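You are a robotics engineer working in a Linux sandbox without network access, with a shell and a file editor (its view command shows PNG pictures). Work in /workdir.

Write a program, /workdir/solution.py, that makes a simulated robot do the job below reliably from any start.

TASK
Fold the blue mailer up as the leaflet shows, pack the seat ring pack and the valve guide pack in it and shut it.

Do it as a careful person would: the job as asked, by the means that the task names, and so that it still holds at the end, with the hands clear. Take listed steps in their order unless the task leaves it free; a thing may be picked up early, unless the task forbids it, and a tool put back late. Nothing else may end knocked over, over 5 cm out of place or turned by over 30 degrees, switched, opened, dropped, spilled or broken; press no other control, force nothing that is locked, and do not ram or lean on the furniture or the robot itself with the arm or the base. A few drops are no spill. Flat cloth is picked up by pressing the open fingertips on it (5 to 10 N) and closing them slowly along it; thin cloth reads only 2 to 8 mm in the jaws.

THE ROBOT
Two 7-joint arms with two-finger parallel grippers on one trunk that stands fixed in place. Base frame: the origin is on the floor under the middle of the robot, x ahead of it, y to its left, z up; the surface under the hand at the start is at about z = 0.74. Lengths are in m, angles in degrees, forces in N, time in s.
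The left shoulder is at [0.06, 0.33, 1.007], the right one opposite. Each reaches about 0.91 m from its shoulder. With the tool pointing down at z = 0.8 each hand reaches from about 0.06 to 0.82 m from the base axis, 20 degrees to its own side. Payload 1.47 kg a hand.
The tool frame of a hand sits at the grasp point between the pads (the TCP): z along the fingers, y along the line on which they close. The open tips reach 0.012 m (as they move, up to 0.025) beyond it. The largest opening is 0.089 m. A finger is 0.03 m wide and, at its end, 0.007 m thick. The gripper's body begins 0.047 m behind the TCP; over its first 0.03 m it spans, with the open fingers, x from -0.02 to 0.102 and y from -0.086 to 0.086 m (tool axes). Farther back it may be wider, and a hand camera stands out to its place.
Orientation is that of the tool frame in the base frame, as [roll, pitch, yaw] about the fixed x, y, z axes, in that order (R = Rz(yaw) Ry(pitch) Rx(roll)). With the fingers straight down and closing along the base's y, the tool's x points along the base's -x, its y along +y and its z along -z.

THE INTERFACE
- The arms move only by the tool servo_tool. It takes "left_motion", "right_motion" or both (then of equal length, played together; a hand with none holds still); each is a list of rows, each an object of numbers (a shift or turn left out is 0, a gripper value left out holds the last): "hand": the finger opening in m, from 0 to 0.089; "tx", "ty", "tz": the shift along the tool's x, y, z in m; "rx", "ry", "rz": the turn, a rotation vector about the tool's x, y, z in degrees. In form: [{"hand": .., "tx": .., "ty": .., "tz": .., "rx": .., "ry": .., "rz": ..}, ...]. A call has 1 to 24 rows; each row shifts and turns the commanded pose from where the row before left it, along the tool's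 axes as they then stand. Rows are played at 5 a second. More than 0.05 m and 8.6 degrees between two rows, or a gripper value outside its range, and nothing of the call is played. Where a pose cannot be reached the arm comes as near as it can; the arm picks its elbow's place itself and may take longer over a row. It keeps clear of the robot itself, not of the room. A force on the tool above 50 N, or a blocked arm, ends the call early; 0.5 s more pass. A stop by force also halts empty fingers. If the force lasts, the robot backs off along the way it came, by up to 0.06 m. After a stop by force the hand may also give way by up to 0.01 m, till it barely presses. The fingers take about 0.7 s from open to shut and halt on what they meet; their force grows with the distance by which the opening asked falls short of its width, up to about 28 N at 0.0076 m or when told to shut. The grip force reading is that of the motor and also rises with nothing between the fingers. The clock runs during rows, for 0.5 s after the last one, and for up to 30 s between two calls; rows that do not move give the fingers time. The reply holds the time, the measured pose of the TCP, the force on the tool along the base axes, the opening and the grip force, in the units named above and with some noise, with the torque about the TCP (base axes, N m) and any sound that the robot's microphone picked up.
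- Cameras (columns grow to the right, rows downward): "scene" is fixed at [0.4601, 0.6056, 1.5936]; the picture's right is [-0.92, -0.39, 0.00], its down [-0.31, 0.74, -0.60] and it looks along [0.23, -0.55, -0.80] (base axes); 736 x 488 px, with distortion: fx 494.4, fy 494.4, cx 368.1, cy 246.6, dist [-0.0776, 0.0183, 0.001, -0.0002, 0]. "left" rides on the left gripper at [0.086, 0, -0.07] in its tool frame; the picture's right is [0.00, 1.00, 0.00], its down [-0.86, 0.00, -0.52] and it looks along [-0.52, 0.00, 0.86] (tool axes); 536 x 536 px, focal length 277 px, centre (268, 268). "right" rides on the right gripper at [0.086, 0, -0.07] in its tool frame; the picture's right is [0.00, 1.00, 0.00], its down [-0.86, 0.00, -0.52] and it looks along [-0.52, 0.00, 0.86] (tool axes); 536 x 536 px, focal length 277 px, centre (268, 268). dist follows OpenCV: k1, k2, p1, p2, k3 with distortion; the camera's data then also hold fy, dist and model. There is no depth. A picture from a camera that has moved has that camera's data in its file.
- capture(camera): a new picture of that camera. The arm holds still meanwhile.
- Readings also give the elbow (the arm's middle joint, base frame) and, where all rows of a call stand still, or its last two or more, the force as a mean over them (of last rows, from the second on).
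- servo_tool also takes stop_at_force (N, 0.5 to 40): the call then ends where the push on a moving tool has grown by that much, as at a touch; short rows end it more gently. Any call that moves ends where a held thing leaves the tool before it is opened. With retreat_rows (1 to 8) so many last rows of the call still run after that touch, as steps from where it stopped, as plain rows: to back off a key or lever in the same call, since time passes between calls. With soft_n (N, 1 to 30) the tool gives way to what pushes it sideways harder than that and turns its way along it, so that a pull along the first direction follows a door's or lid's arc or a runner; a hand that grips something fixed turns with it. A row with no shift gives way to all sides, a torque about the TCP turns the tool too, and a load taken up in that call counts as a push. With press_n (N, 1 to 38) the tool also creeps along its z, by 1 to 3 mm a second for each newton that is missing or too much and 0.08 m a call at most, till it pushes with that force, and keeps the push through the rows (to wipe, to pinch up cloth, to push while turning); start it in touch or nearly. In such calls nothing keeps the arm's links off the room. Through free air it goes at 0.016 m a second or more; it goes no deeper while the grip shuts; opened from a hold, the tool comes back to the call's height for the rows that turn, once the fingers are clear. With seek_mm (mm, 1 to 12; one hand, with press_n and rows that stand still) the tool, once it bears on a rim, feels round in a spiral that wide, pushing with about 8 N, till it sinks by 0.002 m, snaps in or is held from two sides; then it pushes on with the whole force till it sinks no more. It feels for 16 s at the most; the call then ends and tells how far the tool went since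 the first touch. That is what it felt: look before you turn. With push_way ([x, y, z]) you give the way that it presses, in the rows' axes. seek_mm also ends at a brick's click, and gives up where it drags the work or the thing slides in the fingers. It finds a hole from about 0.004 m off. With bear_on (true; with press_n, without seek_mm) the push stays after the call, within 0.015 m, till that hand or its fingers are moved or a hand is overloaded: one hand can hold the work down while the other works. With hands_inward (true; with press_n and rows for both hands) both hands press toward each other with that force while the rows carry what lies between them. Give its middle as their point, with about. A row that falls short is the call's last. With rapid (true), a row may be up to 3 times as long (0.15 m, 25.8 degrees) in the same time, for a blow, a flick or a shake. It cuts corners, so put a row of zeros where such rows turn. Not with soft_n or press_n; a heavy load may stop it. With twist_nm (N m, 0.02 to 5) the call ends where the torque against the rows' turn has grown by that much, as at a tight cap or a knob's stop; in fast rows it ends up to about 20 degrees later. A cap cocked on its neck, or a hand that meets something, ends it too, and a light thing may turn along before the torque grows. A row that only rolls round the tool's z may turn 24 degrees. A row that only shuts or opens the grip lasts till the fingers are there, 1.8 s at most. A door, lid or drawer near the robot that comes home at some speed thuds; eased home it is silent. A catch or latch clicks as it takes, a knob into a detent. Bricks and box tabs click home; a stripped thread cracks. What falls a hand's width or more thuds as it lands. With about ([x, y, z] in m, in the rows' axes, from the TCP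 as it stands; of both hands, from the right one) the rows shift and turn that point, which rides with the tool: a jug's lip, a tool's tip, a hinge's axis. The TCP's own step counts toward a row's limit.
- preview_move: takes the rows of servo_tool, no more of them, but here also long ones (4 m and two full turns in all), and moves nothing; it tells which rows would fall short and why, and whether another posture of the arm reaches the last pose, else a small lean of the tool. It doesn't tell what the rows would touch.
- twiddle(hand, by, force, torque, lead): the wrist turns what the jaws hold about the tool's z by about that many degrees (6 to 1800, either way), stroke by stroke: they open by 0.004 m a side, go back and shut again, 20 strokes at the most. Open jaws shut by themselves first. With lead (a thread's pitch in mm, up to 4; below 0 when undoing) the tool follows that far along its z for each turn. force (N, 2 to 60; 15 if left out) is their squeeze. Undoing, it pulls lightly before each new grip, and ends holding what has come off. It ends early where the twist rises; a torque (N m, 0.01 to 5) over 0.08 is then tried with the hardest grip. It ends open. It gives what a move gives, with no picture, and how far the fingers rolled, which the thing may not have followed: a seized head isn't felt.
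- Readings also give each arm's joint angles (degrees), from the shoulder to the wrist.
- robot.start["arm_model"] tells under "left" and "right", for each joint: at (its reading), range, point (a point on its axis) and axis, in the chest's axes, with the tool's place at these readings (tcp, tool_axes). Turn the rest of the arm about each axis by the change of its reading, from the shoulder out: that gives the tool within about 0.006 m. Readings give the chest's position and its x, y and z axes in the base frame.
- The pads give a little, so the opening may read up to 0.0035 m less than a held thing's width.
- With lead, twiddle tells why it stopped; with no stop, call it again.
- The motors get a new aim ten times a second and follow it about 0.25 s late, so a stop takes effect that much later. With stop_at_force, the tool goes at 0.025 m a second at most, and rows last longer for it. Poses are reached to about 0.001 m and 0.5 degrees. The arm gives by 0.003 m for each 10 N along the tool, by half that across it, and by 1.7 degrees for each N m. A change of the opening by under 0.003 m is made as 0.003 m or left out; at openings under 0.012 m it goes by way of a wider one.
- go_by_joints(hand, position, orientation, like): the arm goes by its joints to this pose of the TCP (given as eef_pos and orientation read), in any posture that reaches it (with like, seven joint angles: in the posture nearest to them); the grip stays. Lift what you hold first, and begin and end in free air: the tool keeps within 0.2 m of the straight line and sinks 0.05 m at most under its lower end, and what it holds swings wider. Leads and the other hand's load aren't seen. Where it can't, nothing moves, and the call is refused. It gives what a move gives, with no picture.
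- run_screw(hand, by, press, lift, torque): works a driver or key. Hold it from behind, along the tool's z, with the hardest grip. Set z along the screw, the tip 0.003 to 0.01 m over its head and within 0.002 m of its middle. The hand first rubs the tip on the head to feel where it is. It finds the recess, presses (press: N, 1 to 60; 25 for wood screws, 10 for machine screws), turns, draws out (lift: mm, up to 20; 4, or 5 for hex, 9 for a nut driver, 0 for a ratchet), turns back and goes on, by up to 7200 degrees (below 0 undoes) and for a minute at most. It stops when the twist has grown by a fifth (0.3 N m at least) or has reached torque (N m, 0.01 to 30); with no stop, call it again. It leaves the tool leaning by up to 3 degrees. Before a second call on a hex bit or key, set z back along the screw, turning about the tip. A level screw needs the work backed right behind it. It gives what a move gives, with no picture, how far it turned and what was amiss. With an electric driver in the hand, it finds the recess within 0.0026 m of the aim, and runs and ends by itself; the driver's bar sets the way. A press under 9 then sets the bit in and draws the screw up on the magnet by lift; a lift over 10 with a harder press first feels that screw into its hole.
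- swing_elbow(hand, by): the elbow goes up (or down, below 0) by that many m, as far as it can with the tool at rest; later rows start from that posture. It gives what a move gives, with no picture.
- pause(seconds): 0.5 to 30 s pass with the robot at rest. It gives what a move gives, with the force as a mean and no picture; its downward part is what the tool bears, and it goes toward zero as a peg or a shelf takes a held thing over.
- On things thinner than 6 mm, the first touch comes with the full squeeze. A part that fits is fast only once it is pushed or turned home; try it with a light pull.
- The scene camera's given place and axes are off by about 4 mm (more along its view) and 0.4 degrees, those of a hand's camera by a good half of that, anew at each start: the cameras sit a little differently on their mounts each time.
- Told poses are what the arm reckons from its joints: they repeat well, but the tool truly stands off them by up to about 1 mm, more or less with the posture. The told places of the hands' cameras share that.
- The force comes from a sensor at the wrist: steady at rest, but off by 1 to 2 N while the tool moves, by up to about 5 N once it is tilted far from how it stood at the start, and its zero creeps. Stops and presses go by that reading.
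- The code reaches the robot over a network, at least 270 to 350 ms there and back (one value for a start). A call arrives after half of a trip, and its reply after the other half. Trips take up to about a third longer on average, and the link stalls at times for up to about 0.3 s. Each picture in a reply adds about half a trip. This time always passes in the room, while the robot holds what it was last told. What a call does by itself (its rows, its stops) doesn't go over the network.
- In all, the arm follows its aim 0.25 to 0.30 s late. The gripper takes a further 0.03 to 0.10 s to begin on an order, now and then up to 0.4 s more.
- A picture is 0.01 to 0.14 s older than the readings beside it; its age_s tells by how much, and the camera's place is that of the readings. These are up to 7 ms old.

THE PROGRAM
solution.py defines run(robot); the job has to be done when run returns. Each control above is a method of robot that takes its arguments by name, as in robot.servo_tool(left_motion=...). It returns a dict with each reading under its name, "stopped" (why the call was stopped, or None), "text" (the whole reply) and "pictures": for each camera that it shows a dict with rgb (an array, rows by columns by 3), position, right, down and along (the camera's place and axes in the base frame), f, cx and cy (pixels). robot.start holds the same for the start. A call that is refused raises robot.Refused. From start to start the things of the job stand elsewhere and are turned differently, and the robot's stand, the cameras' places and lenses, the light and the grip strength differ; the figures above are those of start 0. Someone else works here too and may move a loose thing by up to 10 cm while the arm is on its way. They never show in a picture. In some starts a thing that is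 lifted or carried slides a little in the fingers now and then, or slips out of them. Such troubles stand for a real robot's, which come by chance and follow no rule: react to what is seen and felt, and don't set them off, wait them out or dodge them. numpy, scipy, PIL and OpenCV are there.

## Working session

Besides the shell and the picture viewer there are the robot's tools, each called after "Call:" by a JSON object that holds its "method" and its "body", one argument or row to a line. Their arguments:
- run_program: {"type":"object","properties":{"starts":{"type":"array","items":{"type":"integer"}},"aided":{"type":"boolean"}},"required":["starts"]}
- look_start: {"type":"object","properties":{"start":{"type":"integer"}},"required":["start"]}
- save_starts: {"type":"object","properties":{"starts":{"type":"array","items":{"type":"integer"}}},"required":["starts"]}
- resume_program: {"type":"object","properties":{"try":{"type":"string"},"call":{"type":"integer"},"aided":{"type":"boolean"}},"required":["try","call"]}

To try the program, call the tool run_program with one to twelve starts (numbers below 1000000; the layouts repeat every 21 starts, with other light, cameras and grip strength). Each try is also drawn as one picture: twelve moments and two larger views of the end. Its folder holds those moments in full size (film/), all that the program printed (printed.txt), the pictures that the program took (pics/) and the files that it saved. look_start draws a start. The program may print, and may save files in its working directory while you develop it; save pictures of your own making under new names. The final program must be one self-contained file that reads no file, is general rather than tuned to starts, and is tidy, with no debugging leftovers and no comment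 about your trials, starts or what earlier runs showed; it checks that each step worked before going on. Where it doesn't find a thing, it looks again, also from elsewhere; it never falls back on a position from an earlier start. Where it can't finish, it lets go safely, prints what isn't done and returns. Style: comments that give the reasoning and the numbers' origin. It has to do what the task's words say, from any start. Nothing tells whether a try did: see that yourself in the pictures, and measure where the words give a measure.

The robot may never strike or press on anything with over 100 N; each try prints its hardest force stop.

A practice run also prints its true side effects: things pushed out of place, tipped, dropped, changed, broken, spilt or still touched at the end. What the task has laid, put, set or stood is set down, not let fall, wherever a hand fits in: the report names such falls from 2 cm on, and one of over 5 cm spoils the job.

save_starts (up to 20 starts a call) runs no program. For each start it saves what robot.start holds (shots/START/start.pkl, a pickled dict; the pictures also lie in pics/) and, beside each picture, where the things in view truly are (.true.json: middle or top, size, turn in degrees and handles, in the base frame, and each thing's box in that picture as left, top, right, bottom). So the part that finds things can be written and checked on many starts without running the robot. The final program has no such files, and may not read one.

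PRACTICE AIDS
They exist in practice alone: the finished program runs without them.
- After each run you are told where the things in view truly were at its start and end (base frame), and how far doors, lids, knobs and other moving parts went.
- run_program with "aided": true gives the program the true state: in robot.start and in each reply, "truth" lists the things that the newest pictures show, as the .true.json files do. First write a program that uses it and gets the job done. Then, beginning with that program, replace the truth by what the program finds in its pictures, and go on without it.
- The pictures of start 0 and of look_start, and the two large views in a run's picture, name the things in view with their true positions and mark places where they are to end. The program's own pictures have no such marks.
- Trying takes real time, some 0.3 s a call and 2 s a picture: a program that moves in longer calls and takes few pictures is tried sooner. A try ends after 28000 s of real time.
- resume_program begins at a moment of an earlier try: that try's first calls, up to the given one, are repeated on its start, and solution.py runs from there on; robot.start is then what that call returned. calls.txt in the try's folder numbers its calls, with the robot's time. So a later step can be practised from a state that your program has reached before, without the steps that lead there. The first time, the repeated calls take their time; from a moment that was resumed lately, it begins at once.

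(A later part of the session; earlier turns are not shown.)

```bash
cd /workdir; cut -c1-200 runs/025_start0/log.txt | grep -v '^snap\|^\['
```

```text
90 t=233 L [4.0, 109.1, 87.3] [-0.1, 1.3, -1.0] base=[0, 0, 2]/-90/0 LIW=5 FW=88 LWT=5 LOW=85 LFE=91 LDW=2 LBE=88 RWT=1 BW=79
150 t=238 L [4.5, 72.4, 38.3] [-0.2, 2.2, 2.8] base=[0, 0, 2]/-90/0 LWT=60 LIW=91 LOW=90 LFE=91 FW=88 LBE=90 LDW=2 BW=80 D=1 RWT=1
172 t=247 L [4.9, 77.5, 24.0] [0.4, 1.0, 1.8] base=[0, 0, 2]/-90/0 LIW=113 LWT=59 LOW=90 LFE=90 LBE=90 FW=88 LDW=1 BW=80 RWT=1 D=1
pinch t=248 L [5.1, 79.9, 23.4] [-0.7, 1.5, 6.4] base=[0, -1, 2]/-90/0 LIW=120 LOW=90 LWT=60 LFE=90 LBE=90 FW=88 LDW=1 BW=80 RWT=1
0.0092
   sync left [0.9519, 0.0564, 3.4012] 0.3
ease t=250 L [5.0, 79.6, 23.3] [-0.1, 0.3, -0.6] base=[0, 1, 2]/-90/0 LIW=120 LOW=90 LWT=56 LFE=90 LBE=90 FW=88 LDW=1 BW=80 RWT=1 D=1
   sync left [-0.218, 1.3, -2.8825] 0.1
off t=253 L [-8.2, 81.3, 89.1] [0.5, 0.3, -0.2] base=[0, 0, 2]/-90/0 LIW=68 FW=88 LWT=33 LFE=90 LOW=52 LDW=1 LBE=85 RWT=1 BW=80
seat t=257 L [-0.4, 79.3, 57.1] [0.4, -0.1, 0.1] base=[-1, 1, 2]/-90/0 LIW=86 FW=88 LFE=90 LBE=83 LOW=30 LWT=39 LDW=1 BW=79 RWT=1
off t=258 L [-0.5, 90.0, 110.3] [0.2, 0.7, -0.4] base=[0, 0, 2]/-90/0 FW=88 LIW=68 LDW=1 LWT=32 LFE=90 LBE=83 LOW=40 RWT=1 BW=79
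hop left [15.0, -14.0, -1.0, 129.0, 34.0, 54.0, 84.0] margin 42 dq 2 5.7s
gripped t=277 L [-56.4, 34.9, 31.4] [0.4, 0.6, -0.2] R [-57.5, -95.7, 155.0] [-1.7, 0.3, 0.5] base=[0, 0, 2]/-90/0 LFE=90 FW=80 LIW=68 LOW=41 LWT=32 LBE=83 BW=79 RDW=1 LDW=1
0.0029
moved t=278 L [-54.7, 34.3, 31.2] [0.1, 0.7, -0.7] R [-57.5, -95.8, 155.0] [-1.7, 0.1, 0.1] base=[0, -1, 2]/-90/0 LFE=90 FW=84 LIW=68 LOW=41 LWT=32 LBE=83 BW=78 RDW=1 LDW=1
hop right [4.0, 22.0, 0.0, 93.0, 57.0, 73.0, -18.0] margin 47 dq 1 3.4s
back ear t=291 R [27.2, -56.8, 23.8] [-2.8, -0.5, 0.4] base=[0, 0, 2]/-90/0 RBE=147 LFE=90 FW=84 BW=76 RWT=1 LIW=68 LOW=41 RDW=1 LWT=32 LBE=83
dwelt t=300 R [27.3, -57.2, 23.9] [-3.2, -0.3, 0.5] base=[0, 0, 2]/-90/0 RBE=146 LFE=90 FW=84 BW=74 RWT=1 LIW=68 LOW=41 RDW=1 LWT=32 LBE=83
off t=303 R [18.8, -137.1, 57.3] [-2.1, 0.4, 0.0] base=[0, -1, 2]/-90/0 LFE=90 FW=85 RWT=1 RIW=1 LIW=68 RBE=87 LOW=41 RDW=1 LWT=32 LBE=83
front ear t=311 R [-25.4, -57.6, 22.9] [-2.1, -0.6, 0.1] base=[-1, -1, 2]/-90/0 RFE=153 LFE=90 FW=85 RBE=87 RWT=1 LIW=68 LOW=41 LWT=32 LBE=83 RIW=1 BW=73
dwelt t=320 R [-25.3, -57.8, 22.9] [-2.1, -0.1, 0.4] base=[-1, -1, 2]/-90/0 RFE=153 LFE=90 FW=85 RBE=87 RWT=1 LIW=68 LOW=41 LWT=32 LBE=83 RIW=1 BW=73
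off t=323 R [-38.4, -133.3, 57.7] [-2.4, 0.0, 0.2] base=[0, -1, 2]/-90/0 LFE=90 FW=85 RFE=91 RWT=1 LIW=68 RIW=1 LOW=41 LWT=32 LBE=83 RBE=87 BW=73
90 t=335 R [4.4, -107.8, 88.1] [-2.7, 0.3, 0.1] base=[0, -1, 2]/-90/0 RIW=5 LFE=90 FW=87 RWT=5 ROW=86 LIW=68 RFE=91 LOW=41 RBE=88 RDW=1 LWT=32 LBE=83
150 t=340 R [4.4, -72.0, 40.8] [-0.4, -1.0, 5.4] base=[0, -1, 2]/-90/0 RWT=53 RIW=95 ROW=90 RFE=91 LFE=90 FW=88 RBE=94 LIW=68 LOW=41 LWT=32 LBE=83 RDW=1
172 t=349 R [5.1, -75.1, 35.7] [-4.6, -1.7, 19.1] base=[0, 0, 2]/-90/0 RWT=49 RIW=110 ROW=90 RFE=91 LFE=90 RBE=90 FW=88 LIW=68 LOW=41 LWT=32 LBE=83 RDW=1
pinch t=351 R [4.9, -80.0, 32.6] [-4.9, -3.8, 19.7] base=[0, 0, 2]/-90/0 RWT=53 RIW=124 ROW=90 RFE=90 LFE=90 RBE=90 FW=88 LIW=68 LOW=41 LWT=32 LBE=83 RDW=1
0.0104
ease t=354 R [4.9, -77.6, 34.3] [-1.2, 3.6, 2.6] base=[0, -2, 2]/-90/0 RWT=41 RIW=122 ROW=90 RFE=90 LFE=90 RBE=90 FW=88 LIW=68 LOW=41 LWT=32 LBE=83 RDW=1
off t=357 R [-7.1, -79.6, 93.7] [0.4, 1.8, -0.6] base=[0, -1, 2]/-90/0 LFE=90 FW=88 RIW=70 RWT=32 LIW=68 RFE=90 LOW=41 ROW=52 LWT=32 RBE=87 RDW=1 LBE=83
seat t=361 R [1.0, -76.3, 68.8] [-3.4, 1.6, 16.6] base=[0, -1, 2]/-90/0 RIW=82 LFE=90 FW=88 RWT=35 RFE=90 ROW=54 RBE=94 LIW=68 LOW=41 RDW=1 LWT=32 LBE=83
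off t=362 R [1.0, -90.1, 110.8] [-0.2, 1.1, -0.7] base=[0, -1, 2]/-90/1 LFE=90 FW=87 RIW=70 LIW=68 LOW=41 RWT=32 RDW=1 LWT=32 LBE=83 RFE=90 RBE=86 ROW=50
```

```bash
cd /workdir; ls; cat mk.sh; cat lib1.py; cat geo.py
```

```text
__pycache__
chk.py
geo.py
lay.py
lib0.py
lib1.py
lib2.py
mk.sh
ops.py
ortho.py
ov.py
pics
prof.py
runs
shots
solution.py
start0
t1.py
#!/bin/bash
# usage: mk.sh < body of run()
cat lib1.py geo.py lib2.py ops.py > solution.py
echo "def run(robot):" >> solution.py
echo "    b=Bot(robot)" >> solution.py
sed 's/^/    /' >> solution.py
python3 -m py_compile solution.py
import numpy as np, cv2, json, pickle
from scipy.spatial.transform import Rotation as Rot
HANDS=('left','right')
def Rm(rpy): return Rot.from_euler('xyz', rpy, degrees=True).as_matrix()
def rpy(R): return [float(a) for a in Rot.from_matrix(R).as_euler('xyz', degrees=True)]
def Rax(ax, deg):
    ax=np.array(ax,float); return Rot.from_rotvec(ax/np.linalg.norm(ax)*np.radians(deg)).as_matrix()
def RX(a): return Rax([1,0,0],a)
def RY(a): return Rax([0,1,0],a)
def RZ(a): return Rax([0,0,1],a)
DOWN=np.diag([-1.,1,-1])
def tiplen(w):
    y=w/2+0.026-0.035
    return 0.059098+np.sqrt(0.055**2-y*y)+0.0608-0.150
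LOG=open('log.txt','w')
def log(*a):
    print(*[np.round(x,4).tolist() if isinstance(x,np.ndarray) else (round(x,4) if isinstance(x,float) else x) for x in a],file=LOG); LOG.flush()
SHORT={'blue mailer':'base'}
class Bot:
    def __init__(s, robot):
        s.r=robot; s.last=robot.start; s.n=0
        if 'left_eef_pos' not in s.last: s.last=robot.pause(seconds=0.5)
        s.cmd={h:s.meas(h) for h in HANDS}; s.w={h:s.last[h+'_width'] for h in HANDS}
        s.o=np.zeros(3); s.B=np.eye(3); s.snaps=[]; s.T={}
    def meas(s,h): return np.array(s.last[h+'_eef_pos'],float),Rm(s.last[h+'_orientation'])
    def frame(s,o,deg): s.o=np.array(o,float); s.B=RZ(deg)
    def pose(s,tip,R=DOWN,w=0.0,off=(0,0,0)):
        "tip in mm in the box frame; off = point on the hand relative to the middle of the tips (mm, tool axes)"
        Rw=s.B@R
        return (s.o+s.B@np.array(tip,float)/1000-Rw@(np.array([0,0,tiplen(w)])+np.array(off)/1000),Rw,w)
    def tip(s,h):
        p,R=s.meas(h); return np.round(s.B.T@(p+R[:,2]*tiplen(s.last[h+'_width'])-s.o)*1000,1)
    def force(s,h): return np.round(s.B.T@np.array(s.last[h+'_ft_force']),1)
    def need(s,a,b,step,ang):
        return max(1,int(np.ceil(max(np.linalg.norm(b[0]-a[0])/step,np.degrees(Rot.from_matrix(a[1].T@b[1]).magnitude())/ang)-1e-6)))
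    def go(s,left=None,right=None,step=0.03,ang=8,still=0,**kw):
        way={h:(v if isinstance(v,list) else [v]) for h,v in (('left',left),('right',right)) if v is not None}
        m=max(len(v) for v in way.values())
        for h in way: way[h]=[(*s.cmd[h],s.w[h])]+way[h]+[way[h][-1]]*(m-len(way[h]))
        seq={h:[way[h][0]] for h in way}
        for i in range(m):
            n=max(s.need(v[i],v[i+1],step,ang) for v in way.values())
            for h,v in way.items():
                a,b=v[i],v[i+1]; rv=Rot.from_matrix(a[1].T@b[1]).as_rotvec()
                for k in range(1,n+1):
                    f=k/n; seq[h].append((a[0]+(b[0]-a[0])*f,a[1]@Rot.from_rotvec(rv*f).as_matrix(),a[2]+(b[2]-a[2])*f))
        for h in seq: seq[h]+=[seq[h][-1]]*still
        N=len(next(iter(seq.values())))-1
        for i in range(0,N,24):
            arg={}
            for h,v in seq.items():
                rows=[]
                for a,b in zip(v[i:i+24],v[i+1:i+25]):
                    d=a[1].T@(b[0]-a[0]); r=Rot.from_matrix(a[1].T@b[1]).as_rotvec(degrees=True)
                    row=dict(zip(('tx','ty','tz','rx','ry','rz'),map(float,[*d,*r])))
                    if abs(b[2]-a[2])>1e-6: row['hand']=float(np.clip(b[2],0,0.089))
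                    rows.append(row); e=b
                arg[h+'_motion']=rows; s.cmd[h]=e[:2]; s.w[h]=e[2]
            s.last=s.r.servo_tool(**arg,**kw); s.n+=1
            extra=[l for l in s.last['text'].split('\n') if not l.startswith(('t:','left_','right_','chest')) and 'joints allow' not in l]
            if extra: log('   !',' | '.join(extra))
            bad=s.last['stopped'] or 'out of reach' in s.last['text']
            if bad or 'press_n' in kw or 'soft_n' in kw:
                for h in seq: s.cmd[h]=s.meas(h)
            else:
                for h in seq:
                    p,R=s.meas(h)
                    if np.linalg.norm(s.last[h+'_ft_force'])<1.2 and (np.linalg.norm(p-s.cmd[h][0])>0.002 or Rot.from_matrix(R.T@s.cmd[h][1]).magnitude()>0.015): s.sync(h)
            if bad: return False
        return True
    def sync(s,h):
        p,R=s.meas(h); log('   sync',h,(p-s.cmd[h][0])*1000,np.degrees(Rot.from_matrix(R.T@s.cmd[h][1]).magnitude())); s.cmd[h]=(p,R)
    def st(s,tag,hands=HANDS):
        log(tag,'t=%.0f'%s.last['t'],*[x for h in hands for x in (h[0].upper(),s.tip(h),s.force(h))],s.angles(s.last))
    def angles(s,r):
        out=[]
        for t in r.get('truth',[]):
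            s.T[t['name']]=t
            if 'now' in t and abs(t['now'])>0.9: out.append(''.join(w[0] if w!='lid' else 'D' for w in t['name'].split()[2:]).upper()+'=%.0f'%t['now'])
            if t['name']=='blue mailer': out.insert(0,'base=%s/%g/%g'%(np.round(s.B.T@(np.array(t['centre'])-s.o)*1000).astype(int).tolist(),t['yaw'],t['tilt']))
        return ' '.join(out)
    def snap(s,tag,cams=('scene',)):
        for c in cams:
            r=s.r.capture(camera=c); P=r['pictures'][c]; im=P['rgb'][:,:,::-1].copy()
            if c=='scene':
                d=s.o+[0,0,0.05]-P['position']; z=d@P['along']; x=P['f']*d@P['right']/z+P['cx']; y=P['f']*d@P['down']/z+P['cy']; k=P['f']*0.19/z
                im=cv2.warpAffine(im,np.array([[200/k,0,200-x*200/k],[0,200/k,200-y*200/k]]),(400,400),flags=cv2.INTER_CUBIC)
            else: im=cv2.resize(im[::-1,::-1],(400,400),interpolation=cv2.INTER_AREA)
            cv2.putText(im,tag+' '+c[0],(3,16),0,.55,(0,0,255),2); s.snaps.append(im)
            log('snap',tag,c,s.angles(r))
        ims=s.snaps+[s.snaps[0]*0]*(-len(s.snaps)%4)
        cv2.imwrite('snaps.png',np.vstack([np.hstack(ims[i:i+4]) for i in range(0,len(ims),4)]))
def reframe(b):
    t=[t for t in b.r.capture(camera='scene')['truth'] if t['name']=='blue mailer'][0]
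    b.frame([*t['centre'][:2],0.74],t['yaw']+90); log('frame',t['centre'],t['yaw'])
class Arm:
    def __init__(s,m):
        s.q0=np.radians(m['at']); s.ax=np.array(m['axis'],float); s.ax/=np.linalg.norm(s.ax,axis=1)[:,None]
        s.pt=np.array(m['point'],float)+[0,0,1.007]; s.p0=np.array(m['tcp'])+[0,0,1.007]
        s.R0=Rot.from_matrix(np.array(m['tool_axes']).T).as_matrix(); s.lim=np.radians(m['range'])
    def fk(s,q):
        R=np.eye(3);t=np.zeros(3);A=[];Pt=[]
        Rs=Rot.from_rotvec(s.ax*(q-s.q0)[:,None]).as_matrix()
        for i in range(7):
            A.append(R@s.ax[i]);Pt.append(R@s.pt[i]+t)
            t=t+R@(s.pt[i]-Rs[i]@s.pt[i]); R=R@Rs[i]
        p=R@s.p0+t; A=np.array(A);Pt=np.array(Pt)
        return p,R@s.R0,np.vstack([np.cross(A,p-Pt).T,A.T*0.3]),Pt
    def ik(s,p,R,q,like=None,it=60):
        q=np.radians(np.array(q,float))
        for k in range(it):
            pc,Rc,J,_=s.fk(q); e=np.r_[p-pc,0.3*Rot.from_matrix(R@Rc.T).as_rotvec()]
            if np.linalg.norm(e)<1e-4 and (like is None or k>25): break
            Ji=J.T@np.linalg.inv(J@J.T+1e-4*np.eye(6)); dq=Ji@e
            if like is not None and k<25: dq+=(np.eye(7)-Ji@J)@(np.radians(like)-q)*0.3
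            q=np.clip(q+dq/max(1,np.abs(dq).max()/0.3),s.lim[:,0],s.lim[:,1])
        return np.degrees(q),np.linalg.norm(e)
def jump(b,h,pose,like):
    a=Arm(ARM[h]); q,e=a.ik(pose[0],pose[1],like,like)
    b.last=b.r.go_by_joints(hand=h,position=[float(x) for x in pose[0]],orientation=rpy(pose[1]),like=[float(x) for x in q])
    b.cmd[h]=b.meas(h); log('jump',h,q.round(),round(e,4),b.last[h+'_joint angles'],(b.cmd[h][0]-pose[0])*1000)
ARM={'left': {'at': [83.27, -41.42, -46.23, 120.48, -28.66, 90.73, -135.13], 'range': [[-175.0, 175.0], [-116.0, 118.0], [-175.0, 175.0], [-3.0, 181.0], [-175.0, 175.0], [-95.0, 178.0], [-175.0, 175.0]], 'point': [[0.06, 0.33, 0.0], [0.06, 0.33, 0.0], [0.0373, 0.5225, 0.2197], [0.0781, 0.4999, 0.2437], [0.3466, 0.2856, 0.3166], [0.3466, 0.2856, 0.3166], [0.4008, 0.2321, 0.2197]], 'axis': [[0.0, 0.0, -1.0], [0.9931, 0.1172, 0.0], [0.0775, -0.657, -0.7499], [0.6236, 0.6188, -0.4777], [-0.7097, 0.7044, -0.0141], [0.7044, 0.7098, 0.002], [-0.0024, -0.0005, 1.0]], 'slides': [False, False, False, False, False, False, False], 'tcp': [0.4011, 0.2322, 0.0699], 'tool_axes': [[-1.0, -0.0016, -0.0024], [-0.0016, 1.0, 0.0005], [0.0024, 0.0005, -1.0]]}, 'right': {'at': [23.19, 1.3, 4.53, 103.41, -0.1, 75.3, -152.18], 'range': [[-175.0, 175.0], [-116.0, 118.0], [-175.0, 175.0], [-3.0, 181.0], [-175.0, 175.0], [-95.0, 178.0], [-175.0, 175.0]], 'point': [[0.06, -0.33, 0.0], [0.06, -0.33, 0.0], [0.0661, -0.3274, 0.2929], [0.1126, -0.303, 0.2917], [0.4233, -0.1397, 0.2797], [0.4233, -0.1397, 0.2797], [0.4905, -0.1044, 0.1827]], 'axis': [[0.0, 0.0, 1.0], [-0.3937, 0.9192, 0.0], [0.0209, 0.0089, 0.9997], [-0.4651, 0.8853, 0.0018], [0.856, 0.4502, -0.2539], [-0.4655, 0.8851, 0.0], [-0.0002, -0.0001, -1.0]], 'slides': [False, False, False, False, False, False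, False], 'tcp': [0.4905, -0.1044, 0.0329], 'tool_axes': [[-1.0, 0.0014, 0.0002], [0.0014, 1.0, -0.0001], [-0.0002, -0.0001, -1.0]]}}
# ---------------------------------------------------------------- the blank
def _rect(u0,u1,v0,v1): return [(u0,v0),(u1,v0),(u1,v1),(u0,v1)]
def _both(half): return half+[(u,-v) for u,v in half[::-1]]
PANELS={
 'base':(None,None,0,_rect(-52.5,52.5,-83.5,83.5)),
 'front':('base',(-1,0),52.5,_both([(-98,0),(-101,8),(-109,11),(-109,80),(-52.5,80)])),
 'back':('base',(1,0),52.5,_rect(52.5,110.5,-80,80)),
 'lid':('back',(1,0),110.5,_rect(110.5,211.5,-72,72)),
 'tuck':('lid',(1,0),211.5,_both([(211.5,66.5),(245,66.5),(254,64),(260.5,57.5),(263,48.5)])),
}
for _s,_n in ((1,'L'),(-1,'R')):
    def _side(pts): return [(u,_s*v) for u,v in pts]
    _ear=[(54.5,80),(106,80),(105,103),(91,127),(57,127),(54.5,124)]
    PANELS['fear'+_n]=('front',(0,_s),80,_side([(-u,v) for u,v in _ear]))
    PANELS['bear'+_n]=('back',(0,_s),80,_side(_ear))
    PANELS['outer'+_n]=('base',(0,_s),83.5,_side(_rect(-52.5,52.5,83.5,141)))
    PANELS['top'+_n]=('outer'+_n,(0,_s),141,_side(_rect(-49.5,49.5,141,148)))
    PANELS['inner'+_n]=('top'+_n,(0,_s),148,_side([(-49,148),(49,148),(46,203),(-46,203)]))
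    PANELS['wing'+_n]=('lid',(0,_s),72,_side([(114,72),(205,72),(190,120),(158,120),(133,100),(117,82)]))
def fold(name,angles):
    "(R, t) that carries flat (u, v, z) of this panel to its folded place"
    parent,way,dist,_=PANELS[name]
    if parent is None: return np.eye(3),np.zeros(3)
    R0,t0=fold(parent,angles)
    way=np.array([*way,0.]); at=way*dist+[0,0,1.5]
    R=Rax(np.cross(way,[0,0,1]),angles.get(name,0))
    return R0@R,R0@(at-R@at)+t0
def spot(name,angles,u,v,z=0.):
    R,t=fold(name,angles); return R@[u,v,z]+t
def lean(out=0,near=0,spin=0):
    "left-hand orientation; spin 0: camera toward the robot, 90 inner, 180 forward, 270 outer"
    return RX(-out)@RY(-near)@RZ(spin)@DOWN
MIR=np.diag([1.,-1,1])
```

```bash
cd /workdir; cat lib2.py; cat ops.py; cat chk.py; cat ortho.py; cat lay.py
```

```text
A=lambda *x: np.array(x,float)
SGN={'left':1,'right':-1}; TAG={'left':'L','right':'R'}; OTHER={'left':'right','right':'left'}
def sind(a): return np.sin(np.radians(a))
def cosd(a): return np.cos(np.radians(a))
def at(b,h,tip,R,w=0.0,off=(0,0,0)):
    "pose described for the left hand, mirrored for the right one"
    tip=np.array(tip,float); off=np.array(off,float)
    if h=='right': tip,R,off=MIR@tip,MIR@R@MIR,MIR@off
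    return b.pose(tip,R,w,off)
def posture(h,path):
    a=Arm(ARM[h]); best=None
    for j7 in (-150,-60,30,120):
        like=[20,20,0,90,0,70,j7]; q,e=a.ik(path[0][0],path[0][1],like,like,it=100); q0=q; worst=1e3
        if e>1e-3: continue
        for p in path:
            q,e=a.ik(p[0],p[1],q,it=40); m=np.minimum(q-np.degrees(a.lim[:,0]),np.degrees(a.lim[:,1])-q)
            worst=min(worst,m.min()-1e4*e)
        score=min(worst,25)-0.02*np.abs(q0-like)[:6].sum()
        if best is None or score>best[0]: best=(score,q0,worst)
    return best
def hop(b,h,path):
    "go by joints to the first pose of the path, in a posture that suits the whole path"
    sc,q,worst=posture(h,path); p=path[0]
    if abs(p[2]-b.w[h])>1e-4: b.go(**{h:(*b.cmd[h],p[2])})
    t0=b.last['t']
    b.last=b.r.go_by_joints(hand=h,position=[float(x) for x in p[0]],orientation=rpy(p[1]),like=[float(x) for x in q])
    b.cmd[h]=b.meas(h); log('hop',h,q.round(),'margin %.0f'%worst,'dq %.0f'%np.abs(q-b.last[h+'_joint angles']).max(),'%.1fs'%(b.last['t']-t0))
def up(p,dz): return (p[0]+[0,0,dz/1000],p[1],p[2])
def back(p,d): return (p[0]-p[1][:,2]*d/1000,p[1],p[2])
def cur(b,h,w=None): return (*b.cmd[h],b.w[h] if w is None else w)
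def truth(b):
    T={t['name']:t for t in b.r.capture(camera='scene')['truth']}
    if 'blue mailer' not in T:
        for c in HANDS: T.update({t['name']:t for t in b.r.capture(camera=c)['truth']})
    return T
def refr(b):
    T=[t for t in b.last.get('truth',[]) if t['name']=='blue mailer'] or [truth(b)['blue mailer']]
    t=T[0]; b.frame([*t['centre'][:2],0.74],t['yaw']+90); b.yaw=t['yaw']+90
def wait(b,s): b.last=b.r.pause(seconds=s)
def touch(name,ang,u,v,R,L=0,w=0.0,fingers=(-1,1)):
    "middle of the tips such that the last L mm of the finger(s) lie against the outer face of the (left) panel at flat (u, v)"
    Rp,t=fold(name,ang); n=-Rp[:,2]
    ys=[s*(w*500+k) for s in fingers for k in (0,7)]; mid=A(0,np.mean(ys),0)
    C=np.array([[x,y,z] for x in (-15,15) for y in ys for z in (0,-L)])-mid
    return Rp@[u,v,0]+t-R@mid-n*(C@R.T@n).min()
def wall_grip(a,w,v=35,s=30,out=30):
    "left hand on the front wall standing at angle a"
    R=RY(a-90)@lean(out,0,270)
    return spot('front',{'front':a},-52.5-s,v,1.5),R,w
def ear_pose(which,e,wall,gap=0):
    if which=='front': R=lean(np.interp(e,[0,45,120],[35,40,52]),np.interp(e,[0,45,120],[20,15,0]),180); n='fearL'; u=-71
    else: R=lean(np.interp(e,[0,60],[53,45]),np.interp(e,[0,45,90,140],[0,15,15,10]),180); n='bearL'; u=71
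    ang={which:wall,n:e}
    return touch(n,ang,u,np.interp(e,[0,40,110,155],[114,111,108,112]),R,np.interp(e,[0,40],[14,0]))-fold(n,ang)[0][:,2]*gap,R,0.
def scoop_pose(a):
    R=lean(np.interp(a,[10,50],[46,55]),np.interp(a,[30,80],[0,28]),180); return touch('innerL',{'outerL':a},np.interp(a,[30,80],[0,4]),190,R,np.interp(a,[10,45],[18,0])),R,0.
def roll_pose(be,u=4,near=28):
    out=np.interp(be,[0,60,90,115,135,150],[55,55,45,32,15,0]); R=lean(out,near,180)
    top=min(90,0.8*be); ang={'outerL':90,'topL':top,'innerL':be-top}; n=-fold('innerL',ang)[0][:,2]; y=-R[:,1]
    p=spot('innerL',ang,u,148+np.interp(be,[0,60,90,115,180],[40,22,14,14,40]),0)
    p=p+n*(max(0,7*(y@n))+15*abs(R[:,0]@n))
    w=np.interp(be,[0,30,55],[45,45,(85.5-p[1]+15*abs(R[1,0]))/cosd(out)])
    return p+y*w/2,R,w/1000
def high(p,z=265):
    return up(p,max(0,z-(p[0][2]+p[1][2,2]*tiplen(p[2])-0.74)*1000))
def transit(b,h,path,z=265):
    b.go(**{h:high(cur(b,h,path[0][2]),z)},step=0.045)
    hop(b,h,[high(path[0],z)]+path); b.go(**{h:path[0]},step=0.045)
def drag(b,goal,gyaw):
    spots=[(0,112),(0,-112),(-80,50),(-80,-50),(160,40),(160,-40),(82,50),(82,-50),(0,175),(0,-175)]
    first=True
    for k in range(9):
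        refr(b); d=np.array(goal)-b.o[:2]; dy=(gyaw-b.yaw+180)%360-180
        log('drag',k,d*1000,dy)
        if abs(d[0])<0.004 and abs(d[1])<0.012 and abs(dy)<2: break
        pl,pr=(0,112),(0,-112)
        def W(p,f): return b.o+np.r_[d*f,0]+RZ(b.yaw+dy*f)@A(*p,0)/1000
        f=min(1.2,0.09/max(np.linalg.norm(W(p,1)-W(p,0)) for p in (pl,pr)))
        way={h:[(W(p,g)+[0,0,tiplen(0)],RZ(180)@DOWN,0.) for g in np.linspace(0,f,6)] for h,p in zip(HANDS,(pl,pr))}
        if first:
            for h in HANDS: hop(b,h,[up(way[h][0],150)]+way[h])
            first=False
        b.go(**{h:up(way[h][0],15) for h in HANDS}); b.go(**{h:way[h][0] for h in HANDS},step=0.006,still=1); b.st('press')
        b.go(**way,step=0.006,still=1); b.st('end')
        b.go(**{h:up(way[h][-1],30) for h in HANDS})
    b.go(**{h:up(cur(b,h),90) for h in HANDS})
def raise_back(b):
    refr(b); H,S='left','right'
    hold=at(b,H,[88,45,-3],lean(30,-12,180))
    W=0.03; R=lean(0,45,90); off=(0,W*500+2,0)
    def Q(a,r=150,dz=0): return at(b,S,spot('base',{},0,0)*0+A(52.5-r*cosd(a)-1.5*sind(a),45,1.5+r*sind(a)-1.5*cosd(a)+dz),R,W,off)
    arc=[Q(a) for a in range(0,91,6)]
    hop(b,H,[up(hold,120),hold]); hop(b,S,[Q(0,200,120),Q(0,200,-12)]+arc)
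    b.go(left=up(hold,20),right=Q(0,185,-9)); b.go(left=hold,right=Q(0,150,-9),step=0.006,still=1); b.st('hold')
    b.snap('z0',('scene','right'))
    b.go(right=arc[:8],step=0.012,still=1); b.st('42')
    b.go(right=arc[8:],step=0.012,still=3); b.st('90'); b.snap('z90')
    b.go(right=arc[:6:-1],step=0.012,still=1); b.st('42')
    b.go(left=[up(hold,12),at(b,H,[40,110,100],lean(30,-12,180))],step=0.015); b.st('off')
    b.go(right=arc[6::-1],step=0.012,still=1); b.st('0'); b.snap('z end')
def front_wall(b):
    H,S='left','right'
    R=lean(35,0,180); hold=at(b,H,[15,50,1],R)
    W=0.03; R=lean(0,45,270)
    def Q(a): return at(b,S,touch('front',{'front':a},-96,32,R,16 if a<45 else 0,W,(-1,)),R,W)
    def arc(a0,a1,**k): b.go(right=[Q(a) for a in np.linspace(a0,a1,int(abs(a1-a0)/10)+2)],step=0.01,**k)
    b.go(left=up(hold,25)); b.go(left=up(hold,-3),step=0.006,still=1); b.st('hold')
    b.go(right=[back(cur(b,S),30),back(cur(b,S),120)]); hop(b,S,[back(Q(0),100)]+[Q(a) for a in (0,60,140)])
    b.go(right=[back(up(Q(0),-8),30),up(Q(0),-8)]); b.st('under')
    arc(0,150,still=2); b.st('to'); wait(b,14); b.st('dwelt'); arc(150,65,still=1); b.st('  back')
    b.go(right=[back(cur(b,S),60),up(back(cur(b,S),60),90)]); b.go(left=[up(hold,20),up(back(hold,60),60)])
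def back_wall(b):
    refr(b); H,S='left','right'
    hold=at(b,H,[0,120,1],lean(45,0,180))
    R=lean(40,-12,180)
    def Q(a,v=None):
        f=np.clip((a-112)/20,0,1)
        return at(b,S,touch('lid',{'back':a},168-f*40,(103-f*50) if v is None else v,R,25),R)
    def arc(a0,a1,**k): b.go(right=[Q(a) for a in np.linspace(a0,a1,int(abs(a1-a0)/6)+2)],step=0.015,**k)
    hop(b,S,[up(Q(25,150),100)]+[Q(a) for a in (25,60,100,145)])
    b.go(left=up(hold,25),right=Q(27,150)); b.go(left=hold,right=Q(27),step=0.008,still=1); b.st('hold')
    arc(27,148,still=2); b.st('to'); wait(b,14); b.st('dwelt'); arc(148,66); b.st('  back')
    b.go(right=[Q(66,160),up(Q(66,160),60)]); b.go(left=[up(hold,20),up(back(hold,60),100)])
def J(b,h): return np.round(b.last[h+'_joint angles']).astype(int).tolist()
def take_wall(b,H,goal=None):
    refr(b)
    g=lambda a,w: at(b,H,*wall_grip(a,w))
    transit(b,H,[back(g(81,0.04),60),g(81,0.04)])
    b.go(**{H:back(g(81,0.04),30)}); b.go(**{H:g(81,0.04)},step=0.01); b.go(**{H:g(81,0)},still=2); b.st('gripped'); log(b.last[H+'_width'])
    if goal is not None: b.frame([goal[0],goal[1],0.74],goal[2])
    b.go(**{H:g(85,0)},step=0.015,still=1); b.st('moved')
def ears(b,S):
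    Q=lambda which,e,gap=0: at(b,S,*ear_pose(which,e,85 if which=='front' else 83,gap))
    transit(b,S,[back(Q('back',0,10),50)]+[Q(w,e) for w in ('back','front') for e in (0,90,155)])
    for which in ('back','front'):
        p=Q(which,0,10)
        b.go(**{S:[back(p,45),p]})
        b.go(**{S:[Q(which,e) for e in range(0,156,5)][::2]+[Q(which,155)]},step=0.01,still=1); b.st(which+' ear',(S,)); log(J(b,S))
        wait(b,8); b.st('dwelt',(S,))
        b.go(**{S:[Q(which,e) for e in range(145,69,-15)]+[back(Q(which,70),50)]},step=0.015); b.st('off',(S,))
        if which=='back': b.go(**{S:up(back(Q('front',0,10),45),50)})
def nudge_back(b,S,top=95):
    R=lean(45,-5,180)
    Q=lambda a,v=103: at(b,S,touch('lid',{'back':a},165,v,R,25),R)
    b.go(**{S:[up(back(cur(b,S),20),60),Q(62,160),Q(62)]})
    b.go(**{S:[Q(a) for a in np.linspace(68,top,5)]},step=0.012,still=3); b.st('nudge',(S,))
    b.go(**{S:[Q(a) for a in np.linspace(top,72,5)]},step=0.008); b.go(**{S:Q(72,160)}); b.st('nudged',(S,))
def side(b,H,S):
    g=wall_grip(77,0); Rr=RX(-8); pv=A(0,83.5,0)
    lifted=at(b,H,Rr@(g[0]-pv)+pv+[0,0,8],Rr@g[1],0)
    Q=lambda a: at(b,S,*scoop_pose(a)); Z=lambda be: at(b,S,*roll_pose(be))
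    p=at(b,S,[0,190,10],scoop_pose(10)[1])
    b.go(**{S:[up(cur(b,S),20),at(b,S,[0,235,70],scoop_pose(10)[1])]})
    b.go(**{H:lifted,S:at(b,S,[0,225,14],scoop_pose(10)[1])},step=0.015,still=1)
    b.go(**{S:p},step=0.01)
    b.go(**{H:at(b,H,*wall_grip(88,0)),S:Q(16)},step=0.008)
    b.go(**{S:[Q(a) for a in range(20,91,8)]+[Z(0)]},step=0.015); b.st('90',(S,))
    b.go(**{S:[Z(be) for be in np.linspace(15,150,14)]},step=0.008); b.st('150',(S,)); wait(b,6)
    b.go(**{S:[Z(be) for be in (158,166,172)]},step=0.005,still=1); b.st('172',(S,))
    b.go(**{S:(*Z(178)[:2],0)},step=0.02,still=2); b.st('pinch',(S,)); log(b.last[S+'_width'])
    b.go(**{S:cur(b,S,0.014)},still=2); b.st('ease',(S,))
    b.go(**{S:cur(b,S,0.028)}); b.go(**{S:at(b,S,[-8,80,92],lean(0,28,180),0.028)}); b.st('off',(S,))
    R=lean(12,20,180)
    b.go(**{S:[at(b,S,[0,80,85],R),at(b,S,[0,80,72],R)]}); b.go(**{S:at(b,S,[0,80,57],R)},step=0.004,still=3); b.st('seat',(S,))
    b.go(**{S:at(b,S,[0,90,110],R)}); b.st('off',(S,))
def let_go(b,H):
    b.go(**{H:cur(b,H,0.03)}); b.go(**{H:[back(cur(b,H),60),up(back(cur(b,H),120),20)]})
def park(b,h,spin=180):
    transit(b,h,[at(b,h,[-60,260,265],lean(0,0,spin),b.w[h])])
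import re
src=open('lib1.py').read().replace("LOG=open('log.txt','w')","LOG=None")
exec(src); exec(open('geo.py').read())
from scipy.spatial import cKDTree
def boxes(w):
    "hand as boxes in mm relative to the middle of the tips: (name,x0,x1,y0,y1,z0,z1)"
    h=w*500; tl=tiplen(w)*1000; B=[]
    for s in (1,-1):
        for d0,d1,t in ((0,18,7),(18,38,11),(38,48,17),(48,56,23),(56,62,30),(62,80,45-3*w/0.089)):
            y=sorted([s*h,s*(h+t)]); B.append(('tip' if d0==0 else 'fin%d'%d0,-15,15,*y,-d1,-d0))
    for n,x0,x1,y,z0,z1 in (('body',-37,37,55,-150,-47),('dark',-62,-37,35,-120,-80),('cam',70,102,16,-97,-65),('brk',37,102,16,-150,-97),('wrist',-43,43,43,-290,-150)):
        B.append((n,x0,x1,-y,y,z0-tl,z1-tl))
    return B
_c={}
def cloud(w):
    k=round(w,3)
    if k not in _c:
        P=[];N=[]
        for n,*b in boxes(w):
            st=2.5 if n=='tip' or n.startswith('fin') else 5
            g=[np.linspace(b[i],b[i+1],max(2,int((b[i+1]-b[i])/st)+1)) for i in (0,2,4)]
            I=np.stack(np.meshgrid(*[np.arange(len(a)) for a in g],indexing='ij'),-1).reshape(-1,3)
            I=I[((I==0)|(I==[len(a)-1 for a in g])).any(1)]
            P.append(np.stack([g[i][I[:,i]] for i in range(3)],-1)); N+=[n]*len(I)
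        _c[k]=(np.vstack(P),np.array(N))
    return _c[k]
def pts(pose):
    tip,R,w=pose; P,N=cloud(w); return P@R.T+tip,N
def polydist(q,poly):
    poly=np.array(poly,float); a=poly; b=np.roll(poly,-1,0); e=b-a
    d=q[:,None]-a; t=np.clip((d*e).sum(-1)/((e*e).sum(-1)+1e-9),0,1); dist=np.linalg.norm(d-t[...,None]*e,axis=-1).min(1)
    c=((a[:,1]>q[:,None,1])!=(b[:,1]>q[:,None,1]))&(q[:,None,0]<a[:,0]+e[:,0]*(q[:,None,1]-a[:,1])/np.where(e[:,1]==0,1e-9,e[:,1]))
    return np.where(c.sum(1)%2==1,0,dist)
def clear(pose,ang,lim=12,edge=None):
    P,N=pts(pose); out={}
    for n in PANELS:
        R,t=fold(n,ang); q=(P-t)@R; m=np.abs(q[:,2]-1.5)<lim+2
        if not m.any(): continue
        d=np.hypot(polydist(q[m,:2],PANELS[n][3]),np.maximum(0,np.abs(q[m,2]-1.5)-1.5))
        for part in set(N[m][d<lim]): out[(n,part)]=d[N[m]==part].min()
    z=P[:,2] if edge is None else np.where(P[:,0]>edge,P[:,2],np.hypot(P[:,0]-edge,np.maximum(P[:,2],0)))
    for part in set(N[z<lim]): out[('table',part)]=z[N==part].min()
    res={}
    for (n,part),d in out.items():
        k=(n,'fin' if part.startswith('fin') else part)
        if k not in res or d<res[k][0]: res[k]=(d,part)
    return ' '.join('%s/%s=%.0f'%(k[0],p,d) for k,(d,p) in sorted(res.items(),key=lambda x:x[1][0]))
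def apart(a,b):
    P,N=pts(a);Q,M=pts(b); d,i=cKDTree(P).query(Q); j=d.argmin(); return '%s-%s=%.0f'%(N[i[j]],M[j],d[j])
def mir(p): return (MIR@p[0],MIR@p[1]@MIR,p[2])
LIKE=[20,20,0,90,0,70,-150]
def reach(path,centres=((0.40,-0.08),(0.40,0.12),(0.53,-0.08),(0.53,0.12)),like=LIKE,hand='left'):
    a=Arm(ARM[hand]); 
    for c in centres:
        q=np.array(like,float); Q=[];E=[]
        for i,(tip,R,w) in enumerate(path):
            p=np.array([*c,0.74])+np.array(tip)/1000-R[:,2]*tiplen(w)
            q,e=a.ik(p,R,q,like if i==0 else None,it=120 if i==0 else 40); Q.append(q);E.append(e)
        Q=np.array(Q); print(c,'err %.0fmm'%(max(E)*1000),' '.join('%d..%d'%(lo,hi) for lo,hi in zip(Q.min(0),Q.max(0))))
def draw(states,fn='pics/d.png',S=0.9):
    "states: list of (angles,[poses]); views from the front, the left and above"
    cols=[]
    for ang,poses in states:
        col=[]
        for V in (np.array([[0,-1,0],[0,0,-1],[1,0,0]]),np.array([[1,0,0],[0,0,-1],[0,-1,0]]),np.array([[0,-1,0],[-1,0,0],[0,0,-1]])):
            im=np.full((300,400,3),255,np.uint8); o=np.array([200,270 if V[1,2] else 190])
            def px(P): return np.round((P@V.T)[:,:2]*S+o).astype(np.int32)
            if V[1,2]: cv2.line(im,(0,270),(400,270),(0,120,200),1)
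            for k,(tip,R,w) in enumerate(poses):
                for n,*b in boxes(w):
                    C=np.array([[x,y,z] for x in b[:2] for y in b[2:4] for z in b[4:]])@R.T+tip
                    cv2.polylines(im,[cv2.convexHull(px(C))],True,[(0,0,200),(0,150,0)][k],1)
            for n in PANELS:
                cv2.polylines(im,[px(np.array([spot(n,ang,u,v,1.5) for u,v in PANELS[n][3]]))],True,(200,60,0),1)
            col.append(im)
        cols.append(np.vstack(col))
    cv2.imwrite(fn,np.hstack(cols))
def dense(path,step=15,ang=6):
    out=[path[0]]
    for a,b in zip(path,path[1:]):
        rv=Rot.from_matrix(a[1].T@b[1]).as_rotvec(); n=int(max(1,np.linalg.norm(np.array(b[0])-a[0])/step,np.degrees(np.linalg.norm(rv))/ang))
        out+=[(a[0]+(np.array(b[0])-a[0])*k/n,a[1]@Rot.from_rotvec(rv*k/n).as_matrix(),a[2]+(b[2]-a[2])*k/n) for k in range(1,n+1)]
    return out
def search(path,c,yaw=0,top=2):
    a=Arm(ARM['left']); B=RZ(yaw); W=[(np.array([*c,0.74])+B@(np.array(t)/1000-R[:,2]*tiplen(w)),B@R) for t,R,w in dense(path)]
    res=[]
    for j3 in (-40,0,40):
        like=np.array([20-j3*0.5,30,j3,90,0,60,0.]); a2=Arm(ARM['left']); a2.lim[[4,6]]=[-10,10]; a2.lim[5]=[-10,10]
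        q,e=a2.ik(*W[0],like,None,it=80)
        if e>1e-3: continue
        for flip in (0,1):
            q0=q.copy()
            if flip: q0[4]+=180;q0[5]*=-1;q0[6]+=180
            q0=(q0+180)%360-180; Q=[q0]
            for p,R in W[1:]:
                qq,e=a2.ik(p,R,Q[-1],it=30); Q.append(qq)
            Q=np.array(Q); L=np.degrees(a.lim); m=np.minimum(Q-L[:,0],L[:,1]-Q).min(0)
            res.append((m.min(),j3,Q,m.argmin()+1))
    res.sort(key=lambda r:-r[0])
    return ' || '.join('m%3.0f(j%d) j3=%d j5 %d..%d j6 %d..%d j7 %d..%d'%(m,j,Q[0,2],Q[:,4].min(),Q[:,4].max(),Q[:,5].min(),Q[:,5].max(),Q[:,6].min(),Q[:,6].max()) for m,j3,Q,j in res[:top])
def minclear(pose,ang,target=(),other=None,pack=True):
    P,N=pts(pose); best=(99,''); big=~np.isin(N,['tip','fin18'])
    for n in PANELS:
        if n[-1]=='R' and other is not None and P[:,1].min()>-60: continue
        R,t=fold(n,ang); q=(P-t)@R; m=np.abs(q[:,2]-1.5)<best[0]+1.5
        if n in target: m&=big
        elif n in ('base','outerL','front','back'): m&=N!='tip'
        pol=np.array(PANELS[n][3]); m&=(q[:,:2]>pol.min(0)-best[0]).all(1)&(q[:,:2]<pol.max(0)+best[0]).all(1)
        if not m.any(): continue
        d=np.hypot(polydist(q[m,:2],PANELS[n][3]),np.maximum(0,np.abs(q[m,2]-1.5)-1.5)); i=d.argmin()
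        if d[i]<best[0]: best=(d[i],n+'/'+N[m][i])
    z=np.where(N=='tip',99,P[:,2]-(np.abs(P[:,1])>232)*17*pack); i=z.argmin()
    if z[i]<best[0]: best=(z[i],'table/'+N[i])
    if other is not None:
        d,i=other.query(P[::3],distance_upper_bound=100); 
        if d.min()/2<best[0]: best=(d.min()/2,'hand')
    return best
import cv2,numpy as np,json
def cam(p):
    c=json.load(open(p+'.json')); c['rgb']=cv2.imread(p+'.png'); return c
def proj(c,P):
    d=P-np.array(c['position']); x=d@np.array(c['right']); y=d@np.array(c['down']); z=d@np.array(c['along'])
    x=x/z;y=y/z
    if 'dist' in c:
        k1,k2,p1,p2,k3=c['dist']; r=x*x+y*y; g=1+k1*r+k2*r*r+k3*r**3
        x,y=x*g+2*p1*x*y+p2*(r+2*x*x), y*g+p1*(r+2*y*y)+2*p2*x*y
    return np.stack([c['f']*x+c['cx'],c.get('fy',c['f'])*y+c['cy']],-1)
def ortho(c,o,th,ur,vr,s=4000,z=0.743):
    u=np.arange(ur[1],ur[0],-1/s); v=np.arange(vr[1],vr[0],-1/s)
    U,V=np.meshgrid(u,v,indexing='ij')
    P=np.stack([o[0]+U*np.cos(th)-V*np.sin(th),o[1]+U*np.sin(th)+V*np.cos(th),U*0+z],-1)
    q=proj(c,P).astype(np.float32)
    im=cv2.remap(c['rgb'],q[...,0]-.5,q[...,1]-.5,cv2.INTER_CUBIC)
    ov=im.copy()
    for k in range(-30,31):
        y=int(round((ur[1]-k*.01)*s)); x=int(round((vr[1]-k*.01)*s))
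        cv2.line(ov,(0,y),(im.shape[1],y),(255,255,255),1); cv2.line(ov,(x,0),(x,im.shape[0]),(255,255,255),1)
    im=cv2.addWeighted(im,.8,ov,.2,0)
    for k in range(-30,31,2):
        y=int(round((ur[1]-k*.01)*s)); x=int(round((vr[1]-k*.01)*s))
        cv2.putText(im,str(k*10),(0,y),0,.45,(0,0,0)); cv2.putText(im,str(k*10),(x,12),0,.45,(0,0,0))
    return im
if __name__=='__main__':
    o=(0.588,0.089);th=np.radians(4.0)
    a=ortho(cam('runs/004_start0/pics/006_left'),o,th,(-.12,.07),(-.22,.22))
    b=ortho(cam('runs/003_start0/pics/013_right'),o,th,(.04,.28),(-.22,.22))
    cv2.imwrite('pics/a.png',np.vstack([b,a]))
import json,glob,numpy as np
for s in range(20):
    T={}
    for f in glob.glob(f'shots/{s}/pics/*.true.json'):
        d=json.load(open(f)); 
        for t in (d if isinstance(d,list) else d.get('things',d.get('truth',[]))): T[t['name']]=t
    def g(n):
        t=T.get(n); 
        return '%6.3f %6.3f %5.0f'%(*t['centre'][:2],t['yaw']) if t else ' '*19
    oth=[n for n in T if 'mailer' not in n and 'pack' not in n]
    print(s,g('blue mailer'),'|',g('seat ring pack'),'|',g('valve guide pack'),'|',[(n,np.round(T[n].get('centre',T[n].get('top')),2).tolist(),T[n].get('yaw')) for n in oth])
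```

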